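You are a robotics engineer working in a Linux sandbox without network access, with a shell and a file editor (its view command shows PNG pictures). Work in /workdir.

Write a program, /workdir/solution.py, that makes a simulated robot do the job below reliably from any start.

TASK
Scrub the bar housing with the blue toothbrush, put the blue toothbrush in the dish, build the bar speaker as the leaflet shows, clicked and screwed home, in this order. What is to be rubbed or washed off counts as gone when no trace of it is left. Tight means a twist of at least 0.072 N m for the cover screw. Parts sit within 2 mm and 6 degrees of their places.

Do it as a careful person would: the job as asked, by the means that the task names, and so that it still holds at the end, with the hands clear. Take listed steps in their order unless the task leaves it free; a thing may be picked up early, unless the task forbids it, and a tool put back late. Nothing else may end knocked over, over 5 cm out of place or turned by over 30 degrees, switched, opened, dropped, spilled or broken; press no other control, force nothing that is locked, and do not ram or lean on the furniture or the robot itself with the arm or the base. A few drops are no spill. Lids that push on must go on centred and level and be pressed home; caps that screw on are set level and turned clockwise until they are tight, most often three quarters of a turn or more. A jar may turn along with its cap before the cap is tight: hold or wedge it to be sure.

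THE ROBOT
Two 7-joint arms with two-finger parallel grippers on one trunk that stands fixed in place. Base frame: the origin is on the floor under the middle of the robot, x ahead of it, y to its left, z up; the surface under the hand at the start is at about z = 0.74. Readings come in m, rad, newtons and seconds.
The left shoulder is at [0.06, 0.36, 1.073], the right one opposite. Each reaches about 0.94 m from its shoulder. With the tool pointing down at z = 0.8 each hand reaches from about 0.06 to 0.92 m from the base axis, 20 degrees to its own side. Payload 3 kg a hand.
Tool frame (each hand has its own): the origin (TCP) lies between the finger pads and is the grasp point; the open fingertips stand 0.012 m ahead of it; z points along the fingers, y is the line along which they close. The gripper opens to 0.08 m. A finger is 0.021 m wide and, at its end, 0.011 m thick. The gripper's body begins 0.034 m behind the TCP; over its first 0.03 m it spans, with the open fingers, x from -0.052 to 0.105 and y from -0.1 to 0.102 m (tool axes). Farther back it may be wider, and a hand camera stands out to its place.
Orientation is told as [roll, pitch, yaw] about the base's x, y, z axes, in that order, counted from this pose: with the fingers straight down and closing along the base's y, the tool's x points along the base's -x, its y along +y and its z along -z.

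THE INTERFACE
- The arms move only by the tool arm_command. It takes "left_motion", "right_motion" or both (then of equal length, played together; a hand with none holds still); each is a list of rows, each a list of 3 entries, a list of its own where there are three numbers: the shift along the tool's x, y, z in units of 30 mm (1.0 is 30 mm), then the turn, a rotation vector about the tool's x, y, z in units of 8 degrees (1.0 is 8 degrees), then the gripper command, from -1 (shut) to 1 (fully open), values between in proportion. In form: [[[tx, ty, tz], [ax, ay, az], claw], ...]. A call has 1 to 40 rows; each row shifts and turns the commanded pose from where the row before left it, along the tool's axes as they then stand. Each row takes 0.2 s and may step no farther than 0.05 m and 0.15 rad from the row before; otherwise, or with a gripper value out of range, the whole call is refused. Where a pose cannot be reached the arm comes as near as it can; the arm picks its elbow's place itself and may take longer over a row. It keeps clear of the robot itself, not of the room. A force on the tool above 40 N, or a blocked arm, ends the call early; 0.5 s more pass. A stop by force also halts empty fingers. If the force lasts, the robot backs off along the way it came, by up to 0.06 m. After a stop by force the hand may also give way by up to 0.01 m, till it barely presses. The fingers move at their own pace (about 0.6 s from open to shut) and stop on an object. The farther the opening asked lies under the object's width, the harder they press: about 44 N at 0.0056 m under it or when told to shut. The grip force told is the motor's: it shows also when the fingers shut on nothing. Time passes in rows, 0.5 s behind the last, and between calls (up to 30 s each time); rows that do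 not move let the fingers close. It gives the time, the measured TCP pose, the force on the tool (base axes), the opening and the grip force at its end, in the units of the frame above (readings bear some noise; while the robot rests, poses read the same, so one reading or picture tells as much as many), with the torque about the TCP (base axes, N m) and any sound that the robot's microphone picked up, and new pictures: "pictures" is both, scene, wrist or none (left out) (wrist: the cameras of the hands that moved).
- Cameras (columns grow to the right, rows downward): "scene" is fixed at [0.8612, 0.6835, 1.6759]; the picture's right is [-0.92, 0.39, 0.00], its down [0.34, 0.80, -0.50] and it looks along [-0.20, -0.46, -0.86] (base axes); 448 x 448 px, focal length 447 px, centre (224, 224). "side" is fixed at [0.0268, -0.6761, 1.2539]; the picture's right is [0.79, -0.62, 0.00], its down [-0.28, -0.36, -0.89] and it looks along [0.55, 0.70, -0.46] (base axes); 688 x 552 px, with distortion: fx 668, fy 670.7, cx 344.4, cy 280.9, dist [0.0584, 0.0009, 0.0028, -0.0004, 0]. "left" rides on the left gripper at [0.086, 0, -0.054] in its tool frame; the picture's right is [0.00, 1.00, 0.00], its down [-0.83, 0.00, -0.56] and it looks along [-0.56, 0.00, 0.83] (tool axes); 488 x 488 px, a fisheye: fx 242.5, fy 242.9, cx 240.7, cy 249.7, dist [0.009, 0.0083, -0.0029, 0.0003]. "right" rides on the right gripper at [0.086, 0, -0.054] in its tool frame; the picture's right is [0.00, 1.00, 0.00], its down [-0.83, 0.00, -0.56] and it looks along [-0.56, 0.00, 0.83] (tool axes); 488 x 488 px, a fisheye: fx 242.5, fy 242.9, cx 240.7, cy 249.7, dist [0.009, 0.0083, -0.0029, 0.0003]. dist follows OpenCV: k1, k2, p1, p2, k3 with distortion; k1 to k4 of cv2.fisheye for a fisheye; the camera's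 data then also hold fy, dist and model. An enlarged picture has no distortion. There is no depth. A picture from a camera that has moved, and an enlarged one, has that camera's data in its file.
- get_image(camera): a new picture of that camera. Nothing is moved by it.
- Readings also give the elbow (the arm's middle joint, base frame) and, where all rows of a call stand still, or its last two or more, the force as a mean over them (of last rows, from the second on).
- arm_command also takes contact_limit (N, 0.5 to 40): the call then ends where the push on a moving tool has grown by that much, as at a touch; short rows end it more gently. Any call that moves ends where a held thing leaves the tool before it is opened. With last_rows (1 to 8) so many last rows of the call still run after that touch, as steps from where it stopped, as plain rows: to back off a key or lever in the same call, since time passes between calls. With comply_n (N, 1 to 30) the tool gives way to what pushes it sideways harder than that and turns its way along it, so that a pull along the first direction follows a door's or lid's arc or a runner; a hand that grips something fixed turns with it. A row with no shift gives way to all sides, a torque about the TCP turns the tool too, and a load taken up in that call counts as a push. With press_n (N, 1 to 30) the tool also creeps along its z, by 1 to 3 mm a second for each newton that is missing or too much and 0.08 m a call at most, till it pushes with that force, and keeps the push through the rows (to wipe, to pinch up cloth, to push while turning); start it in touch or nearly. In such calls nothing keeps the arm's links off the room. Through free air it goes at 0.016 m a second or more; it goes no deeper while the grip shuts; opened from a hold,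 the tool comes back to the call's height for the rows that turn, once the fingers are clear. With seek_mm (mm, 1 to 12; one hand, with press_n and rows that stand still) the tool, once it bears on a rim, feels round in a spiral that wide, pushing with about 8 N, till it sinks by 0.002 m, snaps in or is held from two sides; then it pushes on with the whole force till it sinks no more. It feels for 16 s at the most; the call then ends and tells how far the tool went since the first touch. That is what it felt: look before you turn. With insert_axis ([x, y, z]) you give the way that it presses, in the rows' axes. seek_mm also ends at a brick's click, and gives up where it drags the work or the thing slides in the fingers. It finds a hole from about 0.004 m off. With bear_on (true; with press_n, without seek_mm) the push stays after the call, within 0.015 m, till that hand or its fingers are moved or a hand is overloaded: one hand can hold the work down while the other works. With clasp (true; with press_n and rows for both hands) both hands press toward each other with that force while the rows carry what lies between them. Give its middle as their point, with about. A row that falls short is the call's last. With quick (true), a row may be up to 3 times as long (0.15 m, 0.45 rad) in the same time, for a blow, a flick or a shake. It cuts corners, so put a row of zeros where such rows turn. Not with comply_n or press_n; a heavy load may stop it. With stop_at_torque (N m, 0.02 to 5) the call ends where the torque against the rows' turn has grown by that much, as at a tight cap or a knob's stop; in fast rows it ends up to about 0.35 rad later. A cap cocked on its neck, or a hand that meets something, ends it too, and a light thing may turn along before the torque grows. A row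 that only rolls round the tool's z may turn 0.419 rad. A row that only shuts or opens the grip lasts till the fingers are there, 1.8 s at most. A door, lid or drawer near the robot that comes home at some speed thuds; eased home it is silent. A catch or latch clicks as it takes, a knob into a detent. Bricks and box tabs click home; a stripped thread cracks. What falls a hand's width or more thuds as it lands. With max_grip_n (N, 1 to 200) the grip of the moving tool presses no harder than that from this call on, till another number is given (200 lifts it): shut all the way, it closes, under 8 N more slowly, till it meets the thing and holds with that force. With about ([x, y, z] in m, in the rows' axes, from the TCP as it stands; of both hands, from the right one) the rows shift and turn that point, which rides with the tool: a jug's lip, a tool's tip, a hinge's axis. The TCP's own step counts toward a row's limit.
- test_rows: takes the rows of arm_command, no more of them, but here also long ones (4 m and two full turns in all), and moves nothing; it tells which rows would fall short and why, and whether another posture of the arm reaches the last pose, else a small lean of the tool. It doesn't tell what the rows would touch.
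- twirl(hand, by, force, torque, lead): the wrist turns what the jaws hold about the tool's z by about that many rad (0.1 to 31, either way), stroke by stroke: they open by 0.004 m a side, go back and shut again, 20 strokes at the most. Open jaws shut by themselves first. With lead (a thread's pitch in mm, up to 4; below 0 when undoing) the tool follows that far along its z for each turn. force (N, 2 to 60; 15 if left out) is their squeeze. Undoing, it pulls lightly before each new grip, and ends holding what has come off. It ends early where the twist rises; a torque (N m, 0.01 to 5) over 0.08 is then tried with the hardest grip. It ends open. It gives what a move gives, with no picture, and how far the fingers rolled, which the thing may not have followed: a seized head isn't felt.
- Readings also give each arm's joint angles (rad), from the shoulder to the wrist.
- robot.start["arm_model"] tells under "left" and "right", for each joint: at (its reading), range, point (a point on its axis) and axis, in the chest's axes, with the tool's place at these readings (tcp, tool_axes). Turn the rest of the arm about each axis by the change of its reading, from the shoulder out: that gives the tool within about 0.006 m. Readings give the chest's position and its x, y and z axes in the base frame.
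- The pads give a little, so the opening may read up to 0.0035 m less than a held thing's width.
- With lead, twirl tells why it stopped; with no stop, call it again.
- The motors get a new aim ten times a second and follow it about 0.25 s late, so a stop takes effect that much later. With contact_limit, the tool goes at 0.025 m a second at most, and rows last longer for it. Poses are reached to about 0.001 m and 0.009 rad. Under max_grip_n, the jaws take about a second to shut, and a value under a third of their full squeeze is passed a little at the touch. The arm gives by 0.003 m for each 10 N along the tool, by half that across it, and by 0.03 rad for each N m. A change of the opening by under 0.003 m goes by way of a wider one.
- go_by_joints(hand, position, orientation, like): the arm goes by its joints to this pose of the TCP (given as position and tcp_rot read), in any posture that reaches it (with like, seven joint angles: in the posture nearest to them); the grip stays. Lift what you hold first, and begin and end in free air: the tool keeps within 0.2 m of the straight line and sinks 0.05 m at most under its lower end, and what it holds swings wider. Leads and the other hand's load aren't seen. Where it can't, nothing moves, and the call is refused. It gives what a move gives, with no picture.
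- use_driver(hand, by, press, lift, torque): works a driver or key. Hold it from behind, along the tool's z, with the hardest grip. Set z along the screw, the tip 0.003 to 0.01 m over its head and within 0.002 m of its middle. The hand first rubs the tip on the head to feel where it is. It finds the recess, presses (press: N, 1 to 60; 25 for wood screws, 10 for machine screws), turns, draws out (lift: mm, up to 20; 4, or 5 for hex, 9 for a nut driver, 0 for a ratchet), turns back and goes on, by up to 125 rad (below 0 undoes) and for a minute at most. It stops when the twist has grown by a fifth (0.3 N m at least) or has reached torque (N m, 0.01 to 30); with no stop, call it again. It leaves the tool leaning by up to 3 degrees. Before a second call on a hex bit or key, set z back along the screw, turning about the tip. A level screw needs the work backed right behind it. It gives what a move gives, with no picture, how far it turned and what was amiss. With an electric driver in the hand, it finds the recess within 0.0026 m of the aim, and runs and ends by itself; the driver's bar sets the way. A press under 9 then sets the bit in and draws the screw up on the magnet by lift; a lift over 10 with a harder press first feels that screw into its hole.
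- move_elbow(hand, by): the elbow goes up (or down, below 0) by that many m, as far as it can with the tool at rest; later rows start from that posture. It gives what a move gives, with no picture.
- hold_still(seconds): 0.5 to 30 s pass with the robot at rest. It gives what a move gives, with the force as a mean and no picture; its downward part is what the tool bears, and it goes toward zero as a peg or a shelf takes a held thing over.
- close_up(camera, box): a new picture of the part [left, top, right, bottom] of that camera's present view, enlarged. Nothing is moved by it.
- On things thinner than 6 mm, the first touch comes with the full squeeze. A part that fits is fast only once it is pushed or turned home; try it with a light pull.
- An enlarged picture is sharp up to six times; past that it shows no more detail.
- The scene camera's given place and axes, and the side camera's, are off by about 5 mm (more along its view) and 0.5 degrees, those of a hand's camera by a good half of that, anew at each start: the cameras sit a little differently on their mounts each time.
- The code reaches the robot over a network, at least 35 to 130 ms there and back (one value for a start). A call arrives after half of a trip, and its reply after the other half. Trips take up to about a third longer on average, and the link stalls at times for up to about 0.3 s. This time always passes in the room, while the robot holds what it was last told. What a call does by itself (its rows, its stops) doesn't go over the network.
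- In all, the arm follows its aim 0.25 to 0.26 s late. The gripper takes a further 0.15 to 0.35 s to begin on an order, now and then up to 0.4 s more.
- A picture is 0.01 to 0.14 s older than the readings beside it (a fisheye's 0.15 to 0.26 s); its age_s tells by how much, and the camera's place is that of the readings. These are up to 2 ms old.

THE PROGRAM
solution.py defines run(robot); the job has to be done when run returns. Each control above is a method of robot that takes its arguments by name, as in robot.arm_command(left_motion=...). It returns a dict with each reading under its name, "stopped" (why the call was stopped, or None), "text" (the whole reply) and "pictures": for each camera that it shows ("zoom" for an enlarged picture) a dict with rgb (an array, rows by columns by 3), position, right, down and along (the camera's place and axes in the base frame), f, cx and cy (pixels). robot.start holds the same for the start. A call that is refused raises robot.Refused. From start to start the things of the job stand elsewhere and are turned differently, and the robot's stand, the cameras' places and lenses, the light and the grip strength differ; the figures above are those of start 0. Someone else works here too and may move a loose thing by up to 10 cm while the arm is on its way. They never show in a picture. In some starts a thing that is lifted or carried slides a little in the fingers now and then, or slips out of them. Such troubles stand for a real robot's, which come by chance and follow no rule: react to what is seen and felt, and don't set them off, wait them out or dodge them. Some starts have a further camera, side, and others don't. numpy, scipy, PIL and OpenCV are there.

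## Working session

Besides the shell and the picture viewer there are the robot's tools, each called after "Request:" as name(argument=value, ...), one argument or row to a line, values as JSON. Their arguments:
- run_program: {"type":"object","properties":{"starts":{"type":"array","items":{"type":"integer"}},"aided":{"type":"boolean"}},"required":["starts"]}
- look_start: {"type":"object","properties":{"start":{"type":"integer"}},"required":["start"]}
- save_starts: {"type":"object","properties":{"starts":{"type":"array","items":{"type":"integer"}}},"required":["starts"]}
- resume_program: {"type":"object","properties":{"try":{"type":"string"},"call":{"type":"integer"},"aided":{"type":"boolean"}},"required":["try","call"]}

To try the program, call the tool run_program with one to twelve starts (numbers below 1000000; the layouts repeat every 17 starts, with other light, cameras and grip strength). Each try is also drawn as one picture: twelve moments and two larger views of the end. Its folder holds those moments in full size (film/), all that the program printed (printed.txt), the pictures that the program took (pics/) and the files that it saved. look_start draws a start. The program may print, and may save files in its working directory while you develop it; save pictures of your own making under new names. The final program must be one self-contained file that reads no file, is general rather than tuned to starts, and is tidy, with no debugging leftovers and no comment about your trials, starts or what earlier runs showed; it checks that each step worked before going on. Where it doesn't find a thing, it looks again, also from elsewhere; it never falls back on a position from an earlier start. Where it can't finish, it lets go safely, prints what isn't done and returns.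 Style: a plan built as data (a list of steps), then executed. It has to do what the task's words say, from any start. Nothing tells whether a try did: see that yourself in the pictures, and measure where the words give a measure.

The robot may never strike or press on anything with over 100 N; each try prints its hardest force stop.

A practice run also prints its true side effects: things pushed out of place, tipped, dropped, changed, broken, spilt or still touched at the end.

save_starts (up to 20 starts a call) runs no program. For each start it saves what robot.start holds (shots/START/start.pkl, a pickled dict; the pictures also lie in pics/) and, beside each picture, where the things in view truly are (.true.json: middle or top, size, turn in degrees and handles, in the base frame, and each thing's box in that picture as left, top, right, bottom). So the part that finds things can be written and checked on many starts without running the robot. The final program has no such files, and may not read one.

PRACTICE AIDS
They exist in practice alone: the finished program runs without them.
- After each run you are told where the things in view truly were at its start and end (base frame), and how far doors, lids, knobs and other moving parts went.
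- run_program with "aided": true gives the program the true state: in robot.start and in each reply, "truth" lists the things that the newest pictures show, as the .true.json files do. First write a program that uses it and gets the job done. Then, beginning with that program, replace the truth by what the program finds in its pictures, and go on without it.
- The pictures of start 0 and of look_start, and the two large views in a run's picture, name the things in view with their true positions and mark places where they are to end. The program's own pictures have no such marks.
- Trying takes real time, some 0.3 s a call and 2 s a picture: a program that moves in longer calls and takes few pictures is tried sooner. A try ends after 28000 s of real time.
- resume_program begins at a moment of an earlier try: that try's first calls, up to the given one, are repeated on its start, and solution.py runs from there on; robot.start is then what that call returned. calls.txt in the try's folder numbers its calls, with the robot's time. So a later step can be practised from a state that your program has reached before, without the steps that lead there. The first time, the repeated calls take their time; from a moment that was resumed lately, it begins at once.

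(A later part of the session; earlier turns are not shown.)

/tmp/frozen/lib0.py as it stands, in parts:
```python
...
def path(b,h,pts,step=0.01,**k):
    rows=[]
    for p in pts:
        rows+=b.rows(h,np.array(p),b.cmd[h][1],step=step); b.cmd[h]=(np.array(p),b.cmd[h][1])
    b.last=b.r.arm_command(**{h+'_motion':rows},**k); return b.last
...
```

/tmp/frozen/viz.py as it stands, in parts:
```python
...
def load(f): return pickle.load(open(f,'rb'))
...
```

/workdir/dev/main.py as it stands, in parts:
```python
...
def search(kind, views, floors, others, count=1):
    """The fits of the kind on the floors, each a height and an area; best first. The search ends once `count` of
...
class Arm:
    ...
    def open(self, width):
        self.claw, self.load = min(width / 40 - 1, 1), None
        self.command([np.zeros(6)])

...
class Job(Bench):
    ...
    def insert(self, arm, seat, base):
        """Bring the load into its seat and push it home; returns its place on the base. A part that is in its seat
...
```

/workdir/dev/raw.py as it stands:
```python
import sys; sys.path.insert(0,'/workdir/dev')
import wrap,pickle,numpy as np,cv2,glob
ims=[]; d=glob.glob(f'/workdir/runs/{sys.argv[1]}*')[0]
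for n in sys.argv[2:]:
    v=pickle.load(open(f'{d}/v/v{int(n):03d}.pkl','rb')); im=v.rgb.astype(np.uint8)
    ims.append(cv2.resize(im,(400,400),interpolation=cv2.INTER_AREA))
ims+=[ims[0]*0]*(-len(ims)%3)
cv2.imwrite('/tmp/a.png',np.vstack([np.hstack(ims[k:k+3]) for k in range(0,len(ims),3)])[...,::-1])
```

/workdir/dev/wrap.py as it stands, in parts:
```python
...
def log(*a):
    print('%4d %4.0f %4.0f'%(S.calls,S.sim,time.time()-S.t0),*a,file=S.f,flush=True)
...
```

View /workdir/runs/068_start40/film.png

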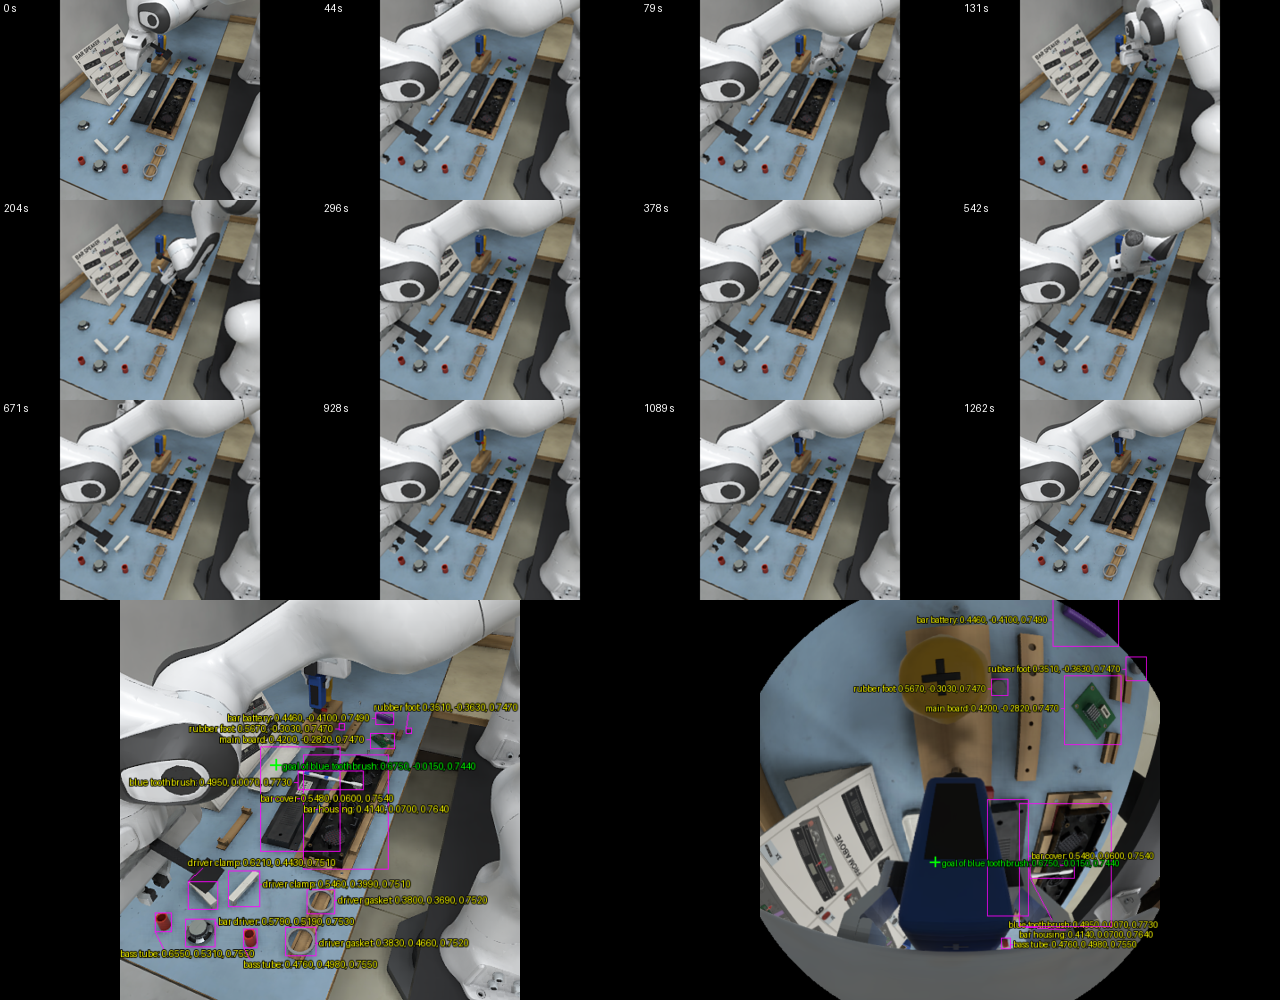

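```bash
cd /workdir; awk '/STEP 22/{f=1} f' runs/068_start48/log.txt | grep -v "hol r\|hol l\|pic v" | grep "search\|grasp\|SETB\|TOUCH\|conta=4\|fit screw" | cut -c1-170 | sed -n 1,120p
```

```text
 267  541 1305   search screw | [ 536.7 -458.2    5.6   88.2    0.   179.3] e0.39 c0.58 q0.18 | [ 519.7 -458.1    5.7   88.3   -0.1  179.1] e0.41 c0.37 q0.13 v059
 299  617 1396   search screw | [ 831.2 -333.3    2.5   79.     0.    66.1] e0.44 c0.72 q0.32 | [ 516.8 -240.7    7.2    0.    -0.    -0. ] e0.54 c0.43 q0.20 | [ 518.7 -4
 302  635 1413   search screw | [ 831.1 -334.3    2.5   78.6    0.    67. ] e0.63 c0.73 q0.44 v070
 302  635 1414   grasp screw right none
 302  635 1415   grasp screw left none
 305  647 1426   grasp screw right none
 305  647 1426   grasp screw left none
 311  658 1438   grasp electric driver right [  0.   0. 191.   0.  -0.  90.] open 51 cost 2.5
 318  671 1448    . arm r 7 conta=4 [ 771.3 -323.8  196.8] [ 0.4 -0.2 89.7] F [-0.4  0.3 -0.5] o50.7 q-5,37,9 
 320  674 1452   grasp screw right none
 320  674 1453   grasp screw left none
 329  692 1479    . arm r 8 conta=4 [ 841.2 -350.5  192.3] [ 0.3  0.2 90.2] F [-0.1 -1.3 -3.8] o41.8 q-4,55,8 
 333  699 1493   search screw | [ 826.9 -340.     2.5   78.7   -0.    21.9] e0.55 c0.78 q0.40 | [ 818.7 -330.3    2.5   79.3   -0.   -90.2] e0.36 c0.24 q0.10 | [ 823.  -3
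 333  699 1494   grasp screw right none
 333  699 1494   grasp screw left none
 342  719 1531    . arm r 8 conta=4 [ 830.1 -359.8  193.3] [ 0.2  0.  90.2] F [-0.6 -0.2 -2.7] o41.8 q-5,51,9 
 346  726 1549   search screw | [ 810.3 -415.2    2.4   78.7   -0.    90. ] e0.60 c0.29 q0.17 | [ 810.4 -398.     2.4   78.7   -0.    89.6] e0.60 c0.30 q0.16 | [ 810.4 -3
 349  736 1567   search screw | [ 529.  -225.9   43.6   89.    -0.1  -89.8] e0.46 c0.94 q0.30 | [ 513.7 -244.2    2.5   79.     0.     1.7] e0.31 c0.13 q0.06 v081
 352  743 1583   search screw | [ 537.6 -458.6    5.6   88.8   -0.   179.6] e0.45 c0.69 q0.24 | [ 528.3 -447.1    2.5   79.2   -0.   -89.8] e0.30 c0.57 q0.16 v082
 384  817 1699   search screw | [ 823.3 -357.7    2.5   79.     0.    34.5] e0.60 c0.80 q0.46 v092
 389  832 1718   search screw v093
 392  836 1732   search screw | [ 804.5 -358.7   79.7    0.     0.     0. ] e0.30 c0.32 q0.09 | [ 804.1 -381.6   82.3   79.    -0.  -179.3] e0.32 c0.31 q0.08 | [ 806.6 -4
 392  836 1732 SETBACK the screw is not to be seen
 398  853 1754    . arm r 2 conta=3 [ 769.4 -324.6  267.7] [ 0.  -1.2 89.8] F [-0.1 -0.7 -1.3] o41.8 q3,32,-1 TOUCH
 406  876 1788    . arm r 3 conta=6 [ 771.4 -323.9  268.1] [ 0.1 -1.6 90.2] F [-0.4 -0.3 -2.5] o41.8 q2,33,0 TOUCH
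 407  877 1789 SETBACK the right hand met something on its way down
 414  891 1812    . arm r 35 conta=3 [ 768.5 -321.1  215.3] [-0.2 -1.1 89.7] F [ 2.6  0.  -2.7] o41.8 q3,35,1 TOUCH
 419  898 1821   grasp screw right none
 419  898 1822   grasp screw left none
 422  906 1830   grasp screw right none
 422  906 1831   grasp screw left none
 429  917 1843   grasp electric driver right [ -0.  -0. 191.   0.  -0. -90.] open 51 cost 4.8
 436  929 1854    . arm r 7 conta=4 [ 768.  -323.1  196.6] [  1.   -0.2 -90.2] F [-0.1  0.6  0.5] o50.7 q12,36,-11 
 439  933 1859   grasp screw right none
 439  933 1860   grasp screw left none
 448  952 1891    . arm r 8 conta=4 [ 843.1 -374.4  193.1] [  0.2  -0.7 -89.8] F [-0.5 -0.1 -3.2] o41.8 q5,55,-11 
 452  963 1912   search screw | [ 823.9 -355.     2.5   78.8   -0.    58.7] e0.57 c0.78 q0.43 | [ 819.3 -400.8    2.6   79.3    0.   -89. ] e0.37 c0.24 q0.10 | [ 819.2 -4
 452  963 1913   grasp screw right none
 452  963 1914   grasp screw left none
 463  990 1951    . arm r 8 conta=4 [ 834.7 -372.9  195.6] [ 0.4 -0.5 45.1] F [ 0.3  0.  -3.4] o41.8 q6,52,-12 
 467  998 1966   search screw | [ 825.  -367.     2.5   78.7    0.    31.7] e0.50 c0.79 q0.38 | [ 818.8 -403.6    2.5   79.3    0.   -88.7] e0.31 c0.25 q0.09 v106
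 467  998 1966   grasp screw right none
 467  998 1967   grasp screw left none
 476 1019 1997    . arm r 8 conta=4 [ 833.  -386.6  193.8] [  0.   -0.6 135.3] F [ 0.5 -0.1 -3.4] o41.8 q-2,52,0 
 480 1027 2012   search screw | [ 819.8 -429.     2.5   79.     0.     4.5] e0.21 c0.43 q0.08 | [ 794.5 -388.1   72.5   79.    -0.    90. ] e0.34 c0.20 q0.08 | [ 810.9 -3
```

```bash
cd /workdir; awk '/STEP 22/{f=1} f' runs/068_start19/log.txt | grep -v "hol r\|hol l\|pic v" | grep "search\|grasp screw r\|SETB\|TOUCH\|fit screw" | cut -c1-150 | sed -n 1,120p
```

```text
 224  456 1177   search screw | [ 883.8 -470.     0.     0.    -0.    -0. ] e0.52 c0.79 q0.44 v049
 224  456 1190   grasp screw right none
 227  470 1207   grasp screw right none
 244  504 1249   grasp screw right none
 257  530 1288   search screw | [ 881.6 -467.4    2.5   78.8   -0.   -58.8] e0.50 c0.77 q0.38 v056
 257  530 1289   grasp screw right none
 270  553 1330   search screw | [ 880.2 -477.7    2.5   78.8   -0.   -39. ] e0.46 c0.78 q0.34 | [ 826.9 -467.9    2.5   79.     0.  -149.7] e0.07 c0.2
 270  553 1332   grasp screw right none
 283  577 1375   search screw | [ 859.9 -495.5   -0.     0.    -0.    -0. ] e0.41 c0.67 q0.31 | [ 815.3 -490.8    2.5   79.     0.    91.3] e0.07 c0.2
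 283  577 1383   grasp screw right [ -2.5  -1.6  21.   15.   30.  -90. ] open 19 cost 23.0
 290  599 1410    . arm r 35 conta=3 [ 769.5 -324.2  230.9] [ 0.   0.4 90.2] F [ 2.2  0.9 -4.8] o41.8 q-8,35,14 TOUCH
 296  612 1433   grasp screw right [ -1.8   2.7  23.5 -10.  -20.   90. ] open 19 cost 25.4
 300  624 1442   fit screw [ 866.4 -486.5    2.6   77.8    0.1  -39.1] d [  6.5   9.    2.6  74.6 -26.4 -32.9] e0.59 c0.62 o0.90 n970  v062 v064
 300  624 1445   grasp screw right none
 303  634 1456   grasp screw right none
 319  665 1491   grasp screw right none
 332  692 1536   search screw | [ 846. -513.   -0.    0.   -0.   -0.] e0.47 c0.67 q0.36 | [ 804.3 -515.     9.1   -0.    -0.     0. ] e0.04 c0.48 q0.0
 332  692 1539   grasp screw right [ -2.5  -6.1  19.   -5.  -20.   75. ] open 19 cost 13.2
 339  718 1576    . arm r 35 conta=3 [ 770.6 -322.7  202. ] [  0.1  -0.3 -90.3] F [-0.6 -0.5 -2.2] o41.7 q12,37,-11 TOUCH
 343  724 1588   grasp screw right [  -2.6   -6.3   20.2    5.    20.  -105. ] open 19 cost 18.0
 347  736 1598   fit screw [ 853.2 -504.9    2.4   78.4    0.   -45.8] d [  7.2   8.    2.4  74.  -31.2 -38.3] e0.62 c0.74 o0.90 n801  v071 v073
 347  736 1599   grasp screw right none
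 350  744 1608   grasp screw right [ -0.2  10.8  17.1 -15.  -30.  -75. ] open 19 cost 42.5
 355  756 1618   fit screw [ 853.  -505.     2.2   77.4   -0.1  -45.4] d [-0.1 -0.1 -0.2 -0.8  0.7  0.4] e0.64 c0.72 o0.90 n1451  v071 v073 v075
 363  769 1633   fit screw [ 562.  -495.4   18.5   77.4    6.3  -37.9] d [-1.3  1.3 -0.1  3.1  5.8  6.9] e0.60 c0.40 o1.00 n411  v076
 364  772 1636    . arm r 10 conta=3 [ 551.9 -506.6   17.7] [  14.9   46.  -116.1] F [0.4 0.1 1. ] o7.7 q-39,33,14 TOUCH
 370  785 1649   search screw | [ 563.7 -496.4    2.4   78.5   -0.   -41.3] e0.59 c0.73 q0.40 v077
 370  785 1652   grasp screw right none
 373  795 1660   grasp screw right [ 0.   9.2 13.8 -0.  75.  90. ] open 19 cost 6.7
 377  801 1666   fit screw [ 563.7 -496.5    2.4   77.4    0.1  -42. ] d [ 0.  -0.1 -0.  -0.8  0.8 -0.7] e0.61 c0.65 o0.90 n1232  v077 v079
 386  814 1682   fit screw [ 623.6 -596.7   19.3   78.7   -0.1  -30. ] d [-0.2 -0.5 -0.1 -0.2  0.1  0. ] e0.60 c0.24 o1.00 n481 BAD v080
 387  818 1684    . arm r 10 conta=3 [ 615.6 -607.1   13.9] [-0.5 -4.4 59.9] F [ 0.  -0.3  1. ] o8.0 q-37,41,12 TOUCH
 393  825 1694   search screw | [ 620.8 -596.9    2.5   79.    -0.   -29.5] e0.58 c0.69 q0.39 v081
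 393  825 1697   grasp screw right none
 396  835 1707   grasp screw right [  0.    9.2  13.8  -0.  -75.  -90. ] open 19 cost 7.8
 400  843 1714   fit screw [ 620.7 -596.8    2.6   78.7    0.   -29.1] d [-0.1  0.   0.1 -0.2  0.1  0.3] e0.51 c0.66 o0.90 n1131  v081 v083
 406  854 1723 SETBACK the screw slipped out of the fingers
 409  861 1730   search screw v084
 412  865 1738   search screw | [ 545.8 -444.1    2.5   79.    -0.   -60.4] e0.34 c0.51 q0.16 | [ 529.2 -446.4   11.5   79.     0.   -87.1] e0.36 c0.4
 446  944 1827   search screw | [ 550.2 -640.2   -0.    -0.    -0.     0. ] e0.28 c0.69 q0.22 | [ 548.1 -438.    10.8   79.     0.   -25.4] e0.38 c0.4
 449  963 1844   search screw | [ 555.2 -634.2    2.5   79.    -0.   -34.6] e0.60 c0.73 q0.42 v096
 449  963 1848   grasp screw right none
 452  973 1858   grasp screw right [ 0.   9.2 13.8 -0.  75.  90. ] open 19 cost 11.9
 456  979 1865   fit screw [ 555.2 -634.3    2.6   77.4    0.   -34.3] d [ 0.  -0.1  0.1 -1.3  0.9  0.2] e0.64 c0.65 o0.90 n1231  v096 v098
 465  993 1879   fit screw [ 559.4 -495.1   16.2   78.6   -0.2  -14.9] d [ 0.1  0.4  0.  -0.2  0.1 -0. ] e0.58 c0.36 o1.00 n461  v099
 466  995 1881    . arm r 9 conta=3 [ 556.1 -507.7   14.8] [-0.3 -3.8 75. ] F [ 0.5 -0.1 -0.7] o7.7 q-29,32,10 TOUCH
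 472 1003 1891   search screw | [ 560.1 -495.2    2.5   78.8    0.   -16.9] e0.57 c0.71 q0.38 | [ 557.4 -506.     8.7   -0.     0.    -0. ] e0.41 c0.5
 472 1003 1894   grasp screw right none
 475 1012 1903   grasp screw right [ 0.   9.2 13.8 -0.  75.  90. ] open 19 cost 6.9
 479 1018 1909   fit screw [ 559.9 -495.2    2.8   77.7    0.1  -16.1] d [-0.2  0.1  0.3 -1.   0.4  0.8] e0.60 c0.63 o0.90 n1232  v100 v102
 488 1032 1922   fit screw [ 621.  -595.3   19.    78.9    0.   -29.6] d [ 0.3  0.5  0.1 -0.3  0.2  0.1] e0.58 c0.35 o1.00 n479  v103
 489 1035 1925    . arm r 10 conta=3 [ 615.4 -608.1   13.6] [ 0.  -4.3 60.2] F [-0.1  0.8  0.6] o7.9 q-32,40,7 TOUCH
 495 1042 1934   search screw | [ 621.  -596.7    2.5   78.6   -0.   -28.7] e0.59 c0.72 q0.41 v104
 495 1042 1936   grasp screw right none
 498 1051 1944   grasp screw right [  0.   10.1  15.4 -90.   90.    0. ] open 19 cost 9.0
 502 1057 1951   fit screw [ 621.  -596.7    2.7   77.4   -0.   -29.1] d [-0.  -0.   0.2 -1.1  0.6 -0.4] e0.61 c0.64 o0.90 n1156  v104 v106
 511 1070 1965   fit screw [ 562.2 -493.4   17.9   75.5   -0.3  -16.8] d [ 0.7  1.  -0.  -3.8  0.6 -1.7] e0.59 c0.20 o0.70 n454 BAD v107
 512 1074 1969    . arm r 10 conta=3 [ 556.3 -509.2   14.5] [ 0.4  6.6 76.3] F [ 0.  -0.4  0.8] o7.8 q-17,31,0 TOUCH
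 518 1080 1978   search screw | [ 560.3 -495.5    2.5   79.     0.   -15.8] e0.54 c0.69 q0.35 v108
 518 1080 1981   grasp screw right none
 521 1090 1990   grasp screw right [ 0.   9.2 13.8 -0.  75.  90. ] open 19 cost 11.9
 525 1096 1996   fit screw [ 560.  -495.5    2.5   78.     0.1  -15.9] d [-0.3  0.  -0.  -0.9  0.3 -0.1] e0.55 c0.64 o0.90 n1232  v108 v110
 533 1109 2010   fit screw [ 622.4 -598.9   17.2   78.9   -0.2  -29.4] d [ 0.6  1.   0.2 -0.   0.   0.1] e0.57 c0.37 o1.00 n460  v111
 534 1112 2012    . arm r 9 conta=3 [ 616.  -611.3   13.6] [-0.2 -4.  60.4] F [0.4 0.2 0. ] o7.7 q-31,41,6 TOUCH
 540 1119 2023   search screw | [ 622.  -600.4    2.5   79.     0.   -26.5] e0.60 c0.71 q0.41 v112
 540 1119 2026   grasp screw right none
 543 1128 2034   grasp screw right [ 0.   9.2 13.8 -0.  75.  90. ] open 19 cost 11.9
 547 1134 2041   fit screw [ 622.  -600.5    2.8   77.5   -0.   -26.5] d [ 0.  -0.1  0.3 -1.4  0.7  0. ] e0.63 c0.63 o0.90 n1235  v112 v114
 556 1148 2055   fit screw [ 561.6 -495.2   19.2   78.6    0.1  -15.2] d [ 0.2  0.5  0.  -0.4  0.1  0.1] e0.58 c0.32 o1.00 n473  v115
 557 1151 2058    . arm r 10 conta=3 [ 557.7 -504.6   14.2] [ 0.1 -4.2 74.6] F [-0.3  0.   0.1] o7.8 q-26,31,8 TOUCH
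 560 1154 2061 SETBACK neither hand can bring the screw to its place
 563 1160 2068   search screw | [ 560.8 -493.5    2.5   78.8    0.1  -16.4] e0.62 c0.70 q0.41 v116
 563 1160 2071   grasp screw right none
 566 1169 2079   grasp screw right [ 0.   9.2 13.8 -0.  75.  90. ] open 19 cost 11.9
 570 1178 2088   fit screw [ 560.8 -493.5    2.9   77.6   -0.1  -16.2] d [-0.1  0.   0.4 -1.2  0.2  0.2] e0.60 c0.62 o0.90 n1259  v116 v118
 578 1190 2100   fit screw [ 623.4 -597.6   17.3   79.2   -0.   -29.7] d [ 0.4  0.6  0.1 -0.4  0.2  0. ] e0.59 c0.33 o1.00 n479  v119
```

```bash
cd /workdir; f(){ awk "/STEP $2/{f=1} /STEP $3/{f=0} f" runs/068_start$1/log.txt | grep -v "hol r\|hol l\|pic v" | grep "search\|grasp screw r\|SETB\|TOUCH\|fit screw" | cut -c1-140; echo; }; f 46 21 22; f 35 20 21; f 48 19 20;  f 19 21 22
```

```text
 249  474 1122   search screw | [ 794.4 -207.3    0.    -0.    -0.     0. ] e0.76 c0.87 q0.69 v053
 249  474 1129   grasp screw right [ -5.   -1.   21.6 -10.   10.   30. ] open 19 cost 20.2
 254  492 1143   fit screw [ 795.1 -206.7    0.    -0.     0.    -0. ] d [ 0.7  0.6  0.  -0.   0.  -0. ] e0.67 c0.78 o1.00 n1210  v053 v054
 261  508 1158 SETBACK the screw slipped out of the fingers
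 264  514 1182   search screw | [ 490.1 -165.9   61.5   79.    -0.    -4.2] e0.41 c0.99 q0.26 | [ 510.1 -165.9   40.9   79.2   -0.    -1.9] 
 267  525 1211   search screw | [ 530.2 -264.    -0.     0.    -0.    -0. ] e0.49 c0.60 q0.35 | [ 516.6 -189.1    7.2    0.    -0.    -0. ] 
 270  544 1233   search screw | [ 541.8 -268.1    2.5   78.7    0.  -106.3] e0.55 c0.75 q0.39 v057
 270  544 1238   grasp screw right none
 274  558 1257   grasp screw right [  0.   10.1  15.4 -90.   90.    0. ] open 19 cost 9.6
 278  564 1266   fit screw [ 541.8 -268.1    3.3   78.2    0.  -106.2] d [-0.   0.   0.8  0.1  0.5  0.1] e0.60 c0.61 o0.88 n1118  v057 v059
 286  577 1281   fit screw [ 483.7 -526.6   18.1   79.     0.3  -29.8] d [ 0.2  0.8 -0.1  0.   0.1  0.3] e0.58 c0.33 o1.00 n481  v060
 287  580 1285    . arm r 10 conta=3 [ 476.6 -539.    16. ] [ 0.1 10.8 59.5] F [-0.4  0.3  1.1] o8.2 q-16,26,-7 TOUCH
 293  586 1298   search screw | [ 483.1 -527.2    2.5   78.7   -0.   -30.9] e0.62 c0.72 q0.42 v061
 293  586 1302   grasp screw right [  0.   10.7  17.4   0.  -30.  -90. ] open 19 cost 23.4
 298  604 1314   fit screw [ 482.8 -528.1    2.5   79.    -0.   -31.2] d [-0.3 -0.9  0.   0.3 -0.1 -0.3] e0.51 c0.69 o0.90 n1043  v061 v062
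 307  623 1335   fit screw [ 501.9 -162.1   44.6    0.2    0.1  -90.4] d [-0.3 -0.2  0.2 -0.1  0.2  0.2] e0.68 c0.68 o1.00 n296  v063
 310  627 1340    . arm r 5 conta=3 [ 514.  -162.2   51.2] [ -0.2 -29.3 179.6] F [ 1.2  0.4 -0.4] o8.0 q-12,38,33 TOUCH
 323  650 1365   fit screw [ 503.2 -161.9   33.9    0.1    0.1  -90.2] d [ 0.5 -0.5 -0.1  0.2 -0.  -0. ] e0.69 c0.95 o1.00 n671  v064 v065

 140  287 1001   search screw | [ 562.  -239.6    0.     0.    -0.    -0. ] e0.79 c0.93 q0.75 v034
 140  287 1016   grasp screw right [ -9.5   1.6  19.1   5.  -20.  -15. ] open 19 cost 28.7
 145  312 1034   fit screw [ 562.4 -239.4    0.1    0.     0.     0. ] d [0.4 0.2 0.1 0.  0.  0. ] e0.65 c0.85 o1.00 n1143  v034 v035
 147  316 1037    . arm r 7 conta=4 [ 552.6 -237.8   21.6] [  5.1 -20.  -15. ] F [0.6 0.1 0.4] o19.2 q37,35,-29 TOUCH
 148  316 1037 SETBACK a finger met something beside the screw
 153  328 1048   search screw | [ 561.9 -239.6    0.    -0.    -0.    -0. ] e0.80 c0.92 q0.76 v036
 153  328 1055   grasp screw right [ -9.5   1.6  19.1   5.  -20.  -15. ] open 14 cost 32.2
 158  352 1073   fit screw [ 562.  -239.6    0.1    0.     0.     0. ] d [ 0.1  0.   0.1  0.   0.  -0. ] e0.72 c0.85 o1.00 n1150  v036 v037
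 160  356 1075    . arm r 6 conta=4 [ 551.8 -238.4   21.6] [  5.  -19.7 -14.8] F [-0.5 -0.9 -0.1] o14.4 q36,34,-27 TOUCH
 161  357 1076 SETBACK a finger met something beside the screw
 164  363 1086   search screw | [ 561.8 -238.8    0.     0.     0.    -0. ] e0.69 c0.93 q0.66 v038
 180  391 1125   grasp screw right [ -9.5   1.6  19.1   5.  -20.  -15. ] open 14 cost 32.5
 193  422 1188   search screw | [ 556.6 -238.7    2.5   78.8   -0.  -160. ] e0.52 c0.83 q0.41 | [ 538.5 -245.2    2.5   79.    -0.    26.9] 
 193  422 1189   grasp screw right none
 206  448 1243   search screw | [ 563.1 -226.9    2.5   79.     0.   176.2] e0.58 c0.74 q0.41 | [ 538.3 -188.8    2.5   79.    -0.    26.8] 
 206  448 1245   grasp screw right none
 219  475 1293   search screw | [ 557.2 -213.1    2.5   79.     0.  -175.9] e0.42 c0.77 q0.32 | [ 556.7 -190.9   11.5   79.     0.    -0.5] 
 219  475 1296   grasp screw right none
 232  500 1341   search screw | [ 566.2 -204.4    2.5   78.8   -0.   170.4] e0.59 c0.77 q0.44 | [ 599.9 -168.7    2.5   79.    -0.   -93.8] 
 232  500 1342   grasp screw right none
 245  527 1389   search screw | [ 574.8 -192.3    2.5   78.8   -0.   169.5] e0.58 c0.72 q0.41 | [ 577.7 -181.     9.4    0.     0.     0. ] 
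 245  527 1391   grasp screw right none
 258  554 1439   search screw | [ 575.6 -180.4    2.5   79.     0.  -170.7] e0.52 c0.80 q0.40 | [ 551.7 -193.4    2.5   79.1   -0.   -90.7] 
 258  554 1440   grasp screw right none
 271  581 1484   search screw | [ 583.4 -168.7    2.5   78.8   -0.   145.5] e0.61 c0.76 q0.34 v062
 271  581 1486   grasp screw right none
 284  609 1539   search screw | [ 591.3 -148.2    2.5   78.8    0.   127.9] e0.58 c0.82 q0.45 v065
 284  609 1540   grasp screw right none
 297  634 1583   search screw | [ 592.7 -138.9    2.5   78.9    0.   179. ] e0.68 c0.84 q0.54 v068
 297  634 1584   grasp screw right [  0.   11.3  15.9   0.  -38.  -90. ] open 19 cost 13.1
 310  660 1626   search screw | [ 597.7 -115.9    2.5   78.8    0.  -171.8] e0.62 c0.84 q0.49 v071
 310  660 1627   grasp screw right [  0.   11.7  14.4   0.  -45.  -90. ] open 19 cost 9.9
 317  679 1652    . arm r 35 conta=3 [ 620.1 -223.   206.4] [ 0.   0.2 89.5] F [-1.   1.3 -4.3] o42.0 q-2,14,17 TOUCH
 322  685 1662   grasp screw right [  0.   10.7  17.4   0.  -30.  -90. ] open 19 cost 30.3
 326  693 1668   fit screw [ 598.4 -116.1    2.5   79.    -0.  -172. ] d [ 0.7 -0.2  0.  -0.2  0.  -0.2] e0.57 c0.81 o0.90 n832  v071 v073
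 335  710 1687   fit screw [375.4 251.7  44.8   0.   -0.4  90.5] d [0.1 0.1 0.1 0.2 0.2 0.1] e0.68 c0.65 o1.00 n290  v074
 338  714 1691    . arm r 5 conta=3 [363.5 250.7  55.8] [  0.2 -30.5   0.3] F [0.2 0.3 0.8] o8.0 q61,44,7 TOUCH
 349  737 1733   fit screw [377.4 249.   33.4   0.1  -0.2  90. ] d [ 0.5 -0.2 -0.9  0.1  0.2  0. ] e0.68 c0.89 o1.00 n669  v075 v076

 108  246  908   search screw | [ 820.1 -318.5    0.     0.     0.     0. ] e0.81 c0.78 q0.69 v029
 108  246  909   grasp screw right none
 111  257  920   grasp screw right none
 126  285  951   grasp screw right none
 139  311  997   search screw | [ 808.3 -370.6    2.4   78.8    0.    90.9] e0.45 c0.48 q0.16 | [ 820.4 -349.2    2.5   79.    -0.  -179.8] 
 142  318 1015   search screw | [ 622.5 -364.8    0.     0.    -0.    -0. ] e0.73 c0.85 q0.65 v037
 142  318 1016   grasp screw right [-0.  -0.  20.8  0.   0.  45. ] open 19 cost 0.0
 149  339 1041    . arm r 35 conta=3 [ 771.5 -322.9  197.8] [ 0.8  0.2 89.8] F [-0.5  0.6 -2.3] o42.0 q0,37,4 TOUCH
 153  344 1050   grasp screw right [-3.4 -0.9 20.8  0.   0.  15. ] open 19 cost 1.1
 157  352 1057   fit screw [ 624.1 -364.1    0.    -0.    -0.     0. ] d [ 1.6  0.7  0.  -0.  -0.  -0. ] e0.65 c0.72 o1.00 n1085  v037 v039
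 166  365 1074   fit screw [ 527.1 -209.7   54.5    0.2    0.   -15.1] d [-0.4  0.2 -0.   0.3 -0.1  0.1] e0.79 c0.65 o1.00 n301  v040
 169  370 1080    . arm r 5 conta=3 [ 521.8 -210.7   53.5] [-0.1  0.2 -0.1] F [ 0.3  0.9 -1.3] o7.7 q24,22,-5 TOUCH
 180  384 1101   fit screw [ 525.4 -209.4   33.2   -0.1    0.2  -15. ] d [-0.3 -0.5 -0.3 -0.   0.1 -0. ] e0.73 c0.90 o1.00 n685  v041 v042

 173  357 1038   search screw | [ 634.4 -291.4    0.     0.     0.    -0. ] e0.79 c0.87 q0.72 v040
 173  357 1039   grasp screw right [ 3.5  0.  20.8  0.  -0.   0. ] open 19 cost 1.1
 177  367 1049   fit screw [ 635.  -291.7   -0.    -0.     0.    -0. ] d [ 0.6 -0.3 -0.  -0.   0.   0. ] e0.63 c0.81 o1.00 n1238  v040 v041
 183  377 1058 SETBACK the screw slipped out of the fingers
 188  384 1076   search screw | [ 588.8 -215.5   61.7   79.8   -0.    -1.5] e0.39 c0.97 q0.25 | [ 606.2 -225.3   50.7   79.     0.   -92.2] 
 191  394 1091   search screw | [ 614.6 -236.5    7.2    0.     0.     0. ] e0.56 c0.96 q0.54 | [ 586.3 -282.7   30.6    0.    -0.    -0. ] 
 194  402 1110   search screw | [ 615.1 -236.7    8.6   -0.    -0.     0. ] e0.82 c0.92 q0.78 v044
 194  402 1112   grasp screw right [  5.6  -3.3  22.   -0.    0.  -30. ] open 19 cost 5.8
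 198  416 1123   fit screw [ 615.1 -236.7    7.2   -0.    -0.     0. ] d [-0.  -0.  -1.4  0.  -0.   0. ] e0.73 c0.92 o1.00 n652  v044 v045
 207  430 1140   fit screw [ 603.5 -210.1   45.2    0.6    0.1   30. ] d [ 0.6  0.1  0.1  0.1  0.5 -0.1] e0.49 c0.70 o1.00 n342  v046
 210  435 1146    . arm r 5 conta=3 [ 608.  -212.4   54.1] [ 0.  -0.7  0. ] F [ 0.6 -0.2  0.2] o8.1 q29,31,-13 TOUCH
 221  450 1166   fit screw [ 601.7 -212.2   33.5   -0.1    0.    29.6] d [ 0.7 -0.5 -0.6 -0.   0.  -0. ] e0.68 c0.83 o1.00 n690  v047 v048
```

```bash
cd /workdir; f(){ awk "/STEP $2/{f=1} /STEP $3/{f=0} f" runs/068_start$1/log.txt | grep -v "hol r\|hol l\|pic v" | grep "search\|grasp .* r\|SETB\|TOUCH\|conta=4\|fit [rsb]" | cut -c1-140; echo; }; f 43 18 19; f 48 21 22; f 62 10 11 | head -70
```

```text
 250  544 1397   search rubber foot | [ 640.3 -163.8    0.     0.    -0.    -0. ] e0.69 c0.97 q0.67 v055
 250  544 1403   grasp rubber foot right [ -1.8   6.6  21.2   0.   20.  105. ] open 28 cost 8.6
 255  558 1416   fit rubber foot [ 640.3 -163.9   -0.    -0.    -0.     0. ] d [ 0.  -0.1 -0.  -0.  -0.  -0. ] e0.63 c0.89 o1.00 n1676  v055
 257  562 1419    . arm r 6 conta=4 [ 637.9 -157.6   24. ] [  0.4  20.2 105.3] F [-0.1  0.   0.2] o28.0 q24,41,-1 TOUCH
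 258  563 1420 SETBACK a finger met something beside the rubber foot
 261  567 1432   search rubber foot | [ 640.9 -164.3    2.1   -1.4   -1.2    0. ] e0.70 c0.96 q0.59 v057
 261  567 1437   grasp rubber foot right [ -1.6   0.   20.9   0.   10.  180. ] open 28 cost 9.4
 265  582 1449   fit rubber foot [ 639.8 -164.2    0.    -0.    -0.     0. ] d [-1.1  0.  -2.   1.4  1.2  0. ] e0.55 c0.89 o1.00 n1641  v057
 265  582 1454   grasp rubber foot right [ -1.6   0.   20.9   0.   10.  180. ] open 28 cost 9.3
 269  590 1463   fit rubber foot [ 639.8 -164.2    0.    -0.    -0.     0. ] d [ 0.  0. -0. -0. -0. -0.] e0.56 c0.91 o1.00 n2667  v057 v058 
 271  594 1465    . arm r 7 conta=4 [ 640.6 -164.5   25.6] [  0.   10.4 179.7] F [ 0.3 -0.3 -0.2] o28.0 q6,39,10 TOUCH
 272  595 1466 SETBACK a finger met something beside the rubber foot
 275  598 1474   search rubber foot | [ 640.1 -164.     0.    -0.     0.    -0. ] e0.73 c0.97 q0.72 v060
 282  616 1491   grasp electric driver right [  0.   0. 191.   0.  -0.  90.] open 51 cost 2.3
 289  630 1505    . arm r 6 conta=4 [ 720.7 -222.9  197.8] [ 0.  -0.4 89.6] F [ 0.2 -0.2  0.2] o51.2 q17,30,-6 
 291  632 1513   grasp rubber foot right [ -1.6   5.9  17.3   0.   20.  105. ] open 28 cost 8.2
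 298  650 1540    . arm r 35 conta=3 [ 720.8 -220.7  197.7] [ 0.3  0.3 89.6] F [ 0.2 -0.8 -1.7] o41.7 q18,30,-7 TOUCH
 303  656 1552   grasp rubber foot right [ -3.3   5.6  19.    0.   -0.  -60. ] open 28 cost 9.5
 307  668 1565   fit rubber foot [ 640.1 -163.4    1.     2.5    0.2    0. ] d [-0.   0.6  1.   2.5  0.2 -0. ] e0.69 c0.98 o0.88 n1524  v060
 309  672 1568    . arm r 6 conta=4 [ 637.3 -156.5   31.3] [  1.2   2.2 -59.9] F [-0.5  1.8  0.2] o27.8 q36,40,-16 TOUCH
 310  673 1568 SETBACK a finger met something beside the rubber foot
 313  680 1581   search rubber foot | [ 640.1 -163.8    0.    -0.    -0.     0. ] e0.69 c0.97 q0.68 v066
 313  680 1585   grasp rubber foot right [   1.5    0.4   21.1    0.    30.  -165. ] open 28 cost 11.4
 317  695 1598   fit rubber foot [ 640.  -164.     0.1   -0.     0.    -0. ] d [-0.2 -0.1  0.  -0.   0.  -0. ] e0.59 c0.97 o1.00 n1669  v066
 319  699 1601    . arm r 7 conta=4 [ 642.  -162.4   22.7] [  -0.5   30.  -165.5] F [-0.9 -0.4  1. ] o27.8 q39,47,-30 
 328  711 1614   fit rubber foot [ 513.  -109.9   64.7   -0.3    0.8    0.4] d [-0.5 -0.3 -0.  -0.2  0.7  0.2] e0.66 c0.91 o1.00 n476  v068
 331  715 1620    . arm r 5 conta=3 [ 514.8 -110.6   74.3] [   0.3   30.7 -164.8] F [-0.9 -0.9  0.8] o16.0 q77,40,-54 TOUCH heard: snap
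 343  736 1644   fit rubber foot [ 513.7 -110.9   53.2    0.6    0.    -0.2] d [ 0.3  0.  -0.6  0.6  0.1 -0. ] e0.67 c0.99 o1.00 n1048  v069

 228  473 1225   search screw | [ 660.4 -494.     0.     0.     0.     0. ] e0.83 c0.79 q0.71 v052
 228  473 1226   grasp screw right [ 3.   1.7 20.8  0.  -0.  30. ] open 19 cost 1.1
 232  482 1237   fit screw [ 661.  -493.1    0.1    0.     0.     0. ] d [ 0.7  0.9  0.   0.   0.  -0. ] e0.61 c0.73 o1.00 n1256  v052 v053
 234  486 1239    . arm r 7 conta=4 [ 665.5 -490.7   24.1] [ 0.1 -0.1 29.9] F [-0.1 -1.   0.5] o18.8 q-10,40,-2 TOUCH
 235  487 1240 SETBACK a finger met something beside the screw
 238  492 1247   search screw | [ 659.5 -493.1    0.    -0.     0.    -0. ] e0.76 c0.79 q0.65 v054
 238  492 1248   grasp screw right [ 3.5  0.  20.8  0.  -0.   0. ] open 19 cost 1.1
 242  502 1258   fit screw [ 661.1 -493.6    0.    -0.     0.    -0. ] d [ 1.6 -0.5  0.  -0.   0.   0. ] e0.61 c0.69 o1.00 n1275  v054 v055
 244  506 1261    . arm r 7 conta=4 [ 662.2 -492.4   20.7] [-0.1  0.2  0. ] F [0.6 0.1 0.5] o18.8 q-6,41,-6 
 251  516 1273   fit screw [ 603.4 -210.3   57.9    0.3   -0.3   -0.2] d [-0.1  0.2 -0.   0.3 -0.2 -0.1] e0.70 c0.86 o1.00 n322  v056
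 254  521 1278    . arm r 5 conta=3 [ 607.9 -210.2   52.5] [-0.1  0.8  0. ] F [0.9 0.2 1. ] o7.9 q19,31,-4 TOUCH
 264  536 1296   fit screw [ 602.2 -209.7   33.3    0.    -0.1   -0.2] d [ 0.1 -0.2 -0.2 -0.  -0.1 -0. ] e0.79 c0.83 o1.00 n680  v057 v058

 177  449 1153   search blue plug | [ 891.1 -283.8    0.     0.1    0.  -153.4] e0.81 c0.92 q0.77 | [ 866.  -290.5    6.1  176.9   88.9 -158
 177  449 1157   grasp blue plug right none
 180  465 1175   grasp blue plug right none
 186  479 1189   grasp electric driver right [  0.   0. 191.   0.  -0.  90.] open 51 cost 2.4
 193  491 1200    . arm r 6 conta=4 [ 816.7 -272.1  198.7] [-0.2  0.1 89.4] F [ 0.4 -0.1  0.3] o51.7 q7,47,-0 
 196  494 1208   grasp blue plug right none
 205  512 1246    . arm r 9 conta=4 [ 873.4 -302.2  191.4] [-5.8 -0.2 90.4] F [ 0.1 -0.3 -4. ] o42.1 q4,60,1 
 209  518 1263   search blue plug | [ 903.3 -312.3    0.     0.     0.1   34.6] e0.84 c0.89 q0.77 | [ 878.8 -319.3    5.9    1.1   90.    27
 209  518 1264   grasp blue plug right none
 218  540 1295    . arm r 9 conta=4 [ 878.3 -326.   191.7] [-8.5  0.  90.1] F [-0.1 -0.5 -3.4] o42.1 q3,58,-1 
 222  548 1307   search blue plug v048
 222  548 1307 SETBACK the left hand finds no place to look from
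 229  562 1325    . arm r 35 conta=3 [ 820.8 -273.5  234.2] [ 0.2  0.  90.6] F [-0.2  1.9 -2.9] o42.1 q7,47,-1 TOUCH
 234  590 1363   grasp blue plug right none
 237  598 1376   grasp blue plug right none
 243  611 1391   grasp electric driver right [ -0.  -0. 191.   0.  -0. -90.] open 51 cost 5.5
 250  626 1405    . arm r 7 conta=4 [ 820.3 -271.6  197. ] [ -0.3  -1.  -89. ] F [ 0.3  0.3 -0.4] o51.0 q22,52,-26 
 253  630 1412   grasp blue plug right none
 262  654 1450    . arm r 9 conta=4 [ 888.6 -354.3  189.5] [  -0.2    8.7 -179.7] F [ 0.4 -1.4 -2.7] o41.9 q-5,63,12 TOUCH
 266  663 1469   search blue plug | [ 916.3 -336.9    5.8   18.8   89.3   43.4] e0.78 c0.96 q0.68 v056
 266  663 1470   grasp blue plug right none
 275  684 1502    . arm r 9 conta=4 [ 873.9 -344.3  189.5] [-9.2 -8.6 45.4] F [ 0.4 -0.8 -2.8] o41.9 q6,52,-8 
 279  689 1516   search blue plug | [ 866.1 -325.     5.5    2.2   75.3    2.2] e0.38 c0.02 q0.06 | [ 865.9 -348.7    5.5   -0.1   77.3   -0
 279  689 1516 SETBACK the left hand finds no place to look from
 286  708 1541    . arm r 35 conta=3 [ 821.5 -273.9  233.3] [ -0.8   0.2 -89.2] F [ 0.   1.4 -4. ] o41.9 q19,50,-22 TOUCH
 292  740 1584   grasp blue plug right none
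 295  747 1592   grasp blue plug right none
 301  757 1603   grasp electric driver right [  0.   0. 191.   0.  -0.  90.] open 51 cost 7.8
 308  771 1615    . arm r 7 conta=4 [ 822.  -269.5  197.3] [ 0.5  1.6 90.6] F [-1.   0.1  0.5] o50.9 q3,50,7 
 310  774 1620   grasp blue plug right none
 319  791 1646    . arm r 9 conta=4 [ 872.3 -366.8  190.5] [ -6.5   6.8 134.3] F [-0.3 -0.1  0. ] o41.4 q-8,55,13 
 323  798 1663   search blue plug | [ 875.1 -363.7    5.9  -60.3   89.3  -48.8] e0.65 c0.95 q0.56 v067
 323  798 1664   grasp blue plug right none
 332  824 1698    . arm r 9 conta=4 [ 868.8 -378.1  192. ] [  -0.3    6.1 -180. ] F [-1.3 -0.4 -3.2] o41.4 q-11,58,18 
 336  832 1714   search blue plug | [ 843.4 -388.5   81.    90.     0.    35.6] e0.31 c0.20 q0.07 | [ 843.7 -367.5   76.1  179.9   89.6  179
 369  906 1838   search blue plug | [ 888.2 -394.1    6.    21.4   90.    56.3] e0.74 c0.94 q0.64 v080
 372  924 1859   search blue plug v081
 375  929 1881   search blue plug | [ 872.6 -367.3   10.9   89.9   -0.    33.4] e0.57 c0.18 q0.13 | [ 802.9 -402.4   76.1 -150.6   89.3   29
 375  929 1881 SETBACK the blue plug is not to be seen
 382  955 1912    . arm r 35 conta=3 [ 820.3 -274.1  227.1] [-0.1  0.4 90.5] F [-0.1  0.3 -3.8] o41.4 q7,47,-1 TOUCH
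 388  987 1956   grasp blue plug right none
 391  995 1963   grasp blue plug right none
 397 1006 1975   grasp electric driver right [  0.   0. 191.   0.  -0.  90.] open 51 cost 7.8
 404 1017 1985    . arm r 7 conta=4 [ 819.9 -268.7  196.8] [-0.3  1.5 91.1] F [-0.7 -1.   0.6] o50.7 q7,49,0 
 407 1020 1990   grasp blue plug right none
 416 1038 2017    . arm r 9 conta=4 [ 866.3 -407.8  191.8] [ -4.3   4.6 134.9] F [ 0.3  1.1 -3.6] o42.0 q-7,56,6 
 420 1043 2031   search blue plug | [ 896.9 -409.8    5.9  -54.4   89.7   -6.7] e0.73 c0.97 q0.64 v090
 420 1043 2032   grasp blue plug right none
 429 1064 2059    . arm r 9 conta=4 [ 864.6 -417.9  191. ] [ -6.4   6.6 134.8] F [ 0.1  0.6 -2.8] o42.0 q-7,53,5 
 433 1069 2073   search blue plug | [ 875.1 -431.1    6.1 -151.    89.1 -110.7] e0.72 c0.98 q0.64 v093
 433 1069 2074   grasp blue plug right none
```

```bash
cd /workdir; export OMP_NUM_THREADS=1; python3 dev/raw.py 068_start43 55 56 58 67; cp /tmp/a.png /tmp/b.png;  python3 dev/raw.py 068_start40 27 33; python3 -c "
import cv2,numpy as np
a=cv2.imread('/tmp/a.png');b=cv2.imread('/tmp/b.png'); b[400:,400:]=a[:400,:800]; cv2.imwrite('/tmp/a.png',b)"
```

```text
(no output)
```

View /tmp/a.png

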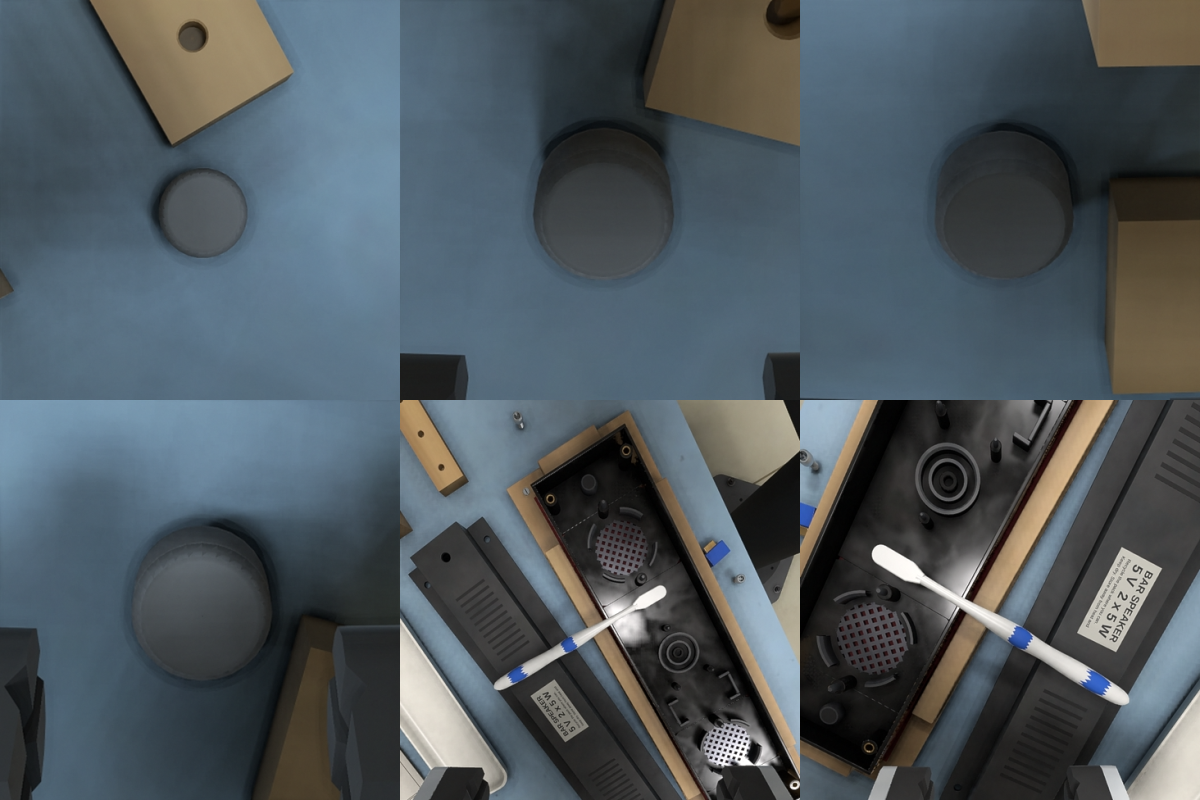

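```bash
cd /workdir; export OMP_NUM_THREADS=1; for p in "62 222" "62 279" "62 336" "62 372" "48 139" "48 346" "48 389" "48 480"; do set -- $p; awk -v c=$2 '$1>=c-3 && $1<=c' runs/068_start$1/log.txt | grep "arm r\|pic" | tail -2 | cut -c1-110; done; python3 - <<'E'
import sys; sys.path.insert(0,'dev')
import wrap,pickle,numpy as np,cv2,re
ims=[]
for s,c in [(62,222),(62,279),(62,336),(62,372),(48,139),(48,346),(48,389),(48,480)]:
    l=[l for l in open(f'runs/068_start{s}/log.txt') if int(l.split()[0])==c and 'pic v' in l][-1]
    v=pickle.load(open(f'runs/068_start{s}/v/{re.search("v[0-9]+",l)[0]}.pkl','rb')); ims.append(cv2.resize(v.rgb.astype(np.uint8),(320,320),interpolation=cv2.INTER_AREA))
cv2.imwrite('/tmp/a.png',np.vstack([np.hstack(ims[k:k+4]) for k in (0,4)])[...,::-1])
E
```

```text
 220  546 1303    . arm r 18 [ 875.3 -333.3  226.8] [ -0.1 -21.9 -14.6] F [-0.7  0.4 -3.2] o42.1 q19,48,-23 
 222  548 1306   pic v048 right
 277  688 1507    . arm r 7 [ 879.7 -381.1  222.1] [  0.3 -21.6  44.8] F [ 0.5  0.6 -2.9] o41.9 q-5,51,2 
 279  689 1511   pic v059 right
 334  830 1706    . arm r 24 [ 861.2 -411.9  226.2] [ -0.2 -21.8  30.3] F [ 0.   0.5 -3.6] o41.4 q-7,44,2 
 336  832 1709   pic v070 right
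 370  923 1854    . arm r 21 [ 865.6 -407.5  222.2] [  0.  -21.8  30.4] F [ 0.2  0.3 -3.1] o41.4 q-1,45,-6 
 372  924 1857   pic v081 right
 137  310  984    . arm r 17 [ 849.  -336.4  260.9] [-0.1 -6.7  0.1] F [ 0.1 -0.1 -3.9] o42.1 q6,47,-7 
 139  311  987   pic v036 right
 344  724 1539    . arm r 16 [ 840.5 -371.5  260.5] [-0.2 -7.3  0.3] F [ 0.5  0.3 -3.1] o41.8 q2,44,-5 
 346  726 1543   pic v080 right
 387  831 1715    . arm r 22 [ 839.  -364.3  260.7] [-0.1 -7.   0. ] F [ 0.5 -1.1 -3.7] o41.8 q9,44,-14 
 389  832 1718   pic v093 right
 478 1026 2006    . arm r 23 [ 848.1 -399.2  259. ] [ -0.1  -6.8 -14.6] F [-0.3  0.3 -3.2] o41.8 q11,49,-24 
 480 1027 2009   pic v109 right
```

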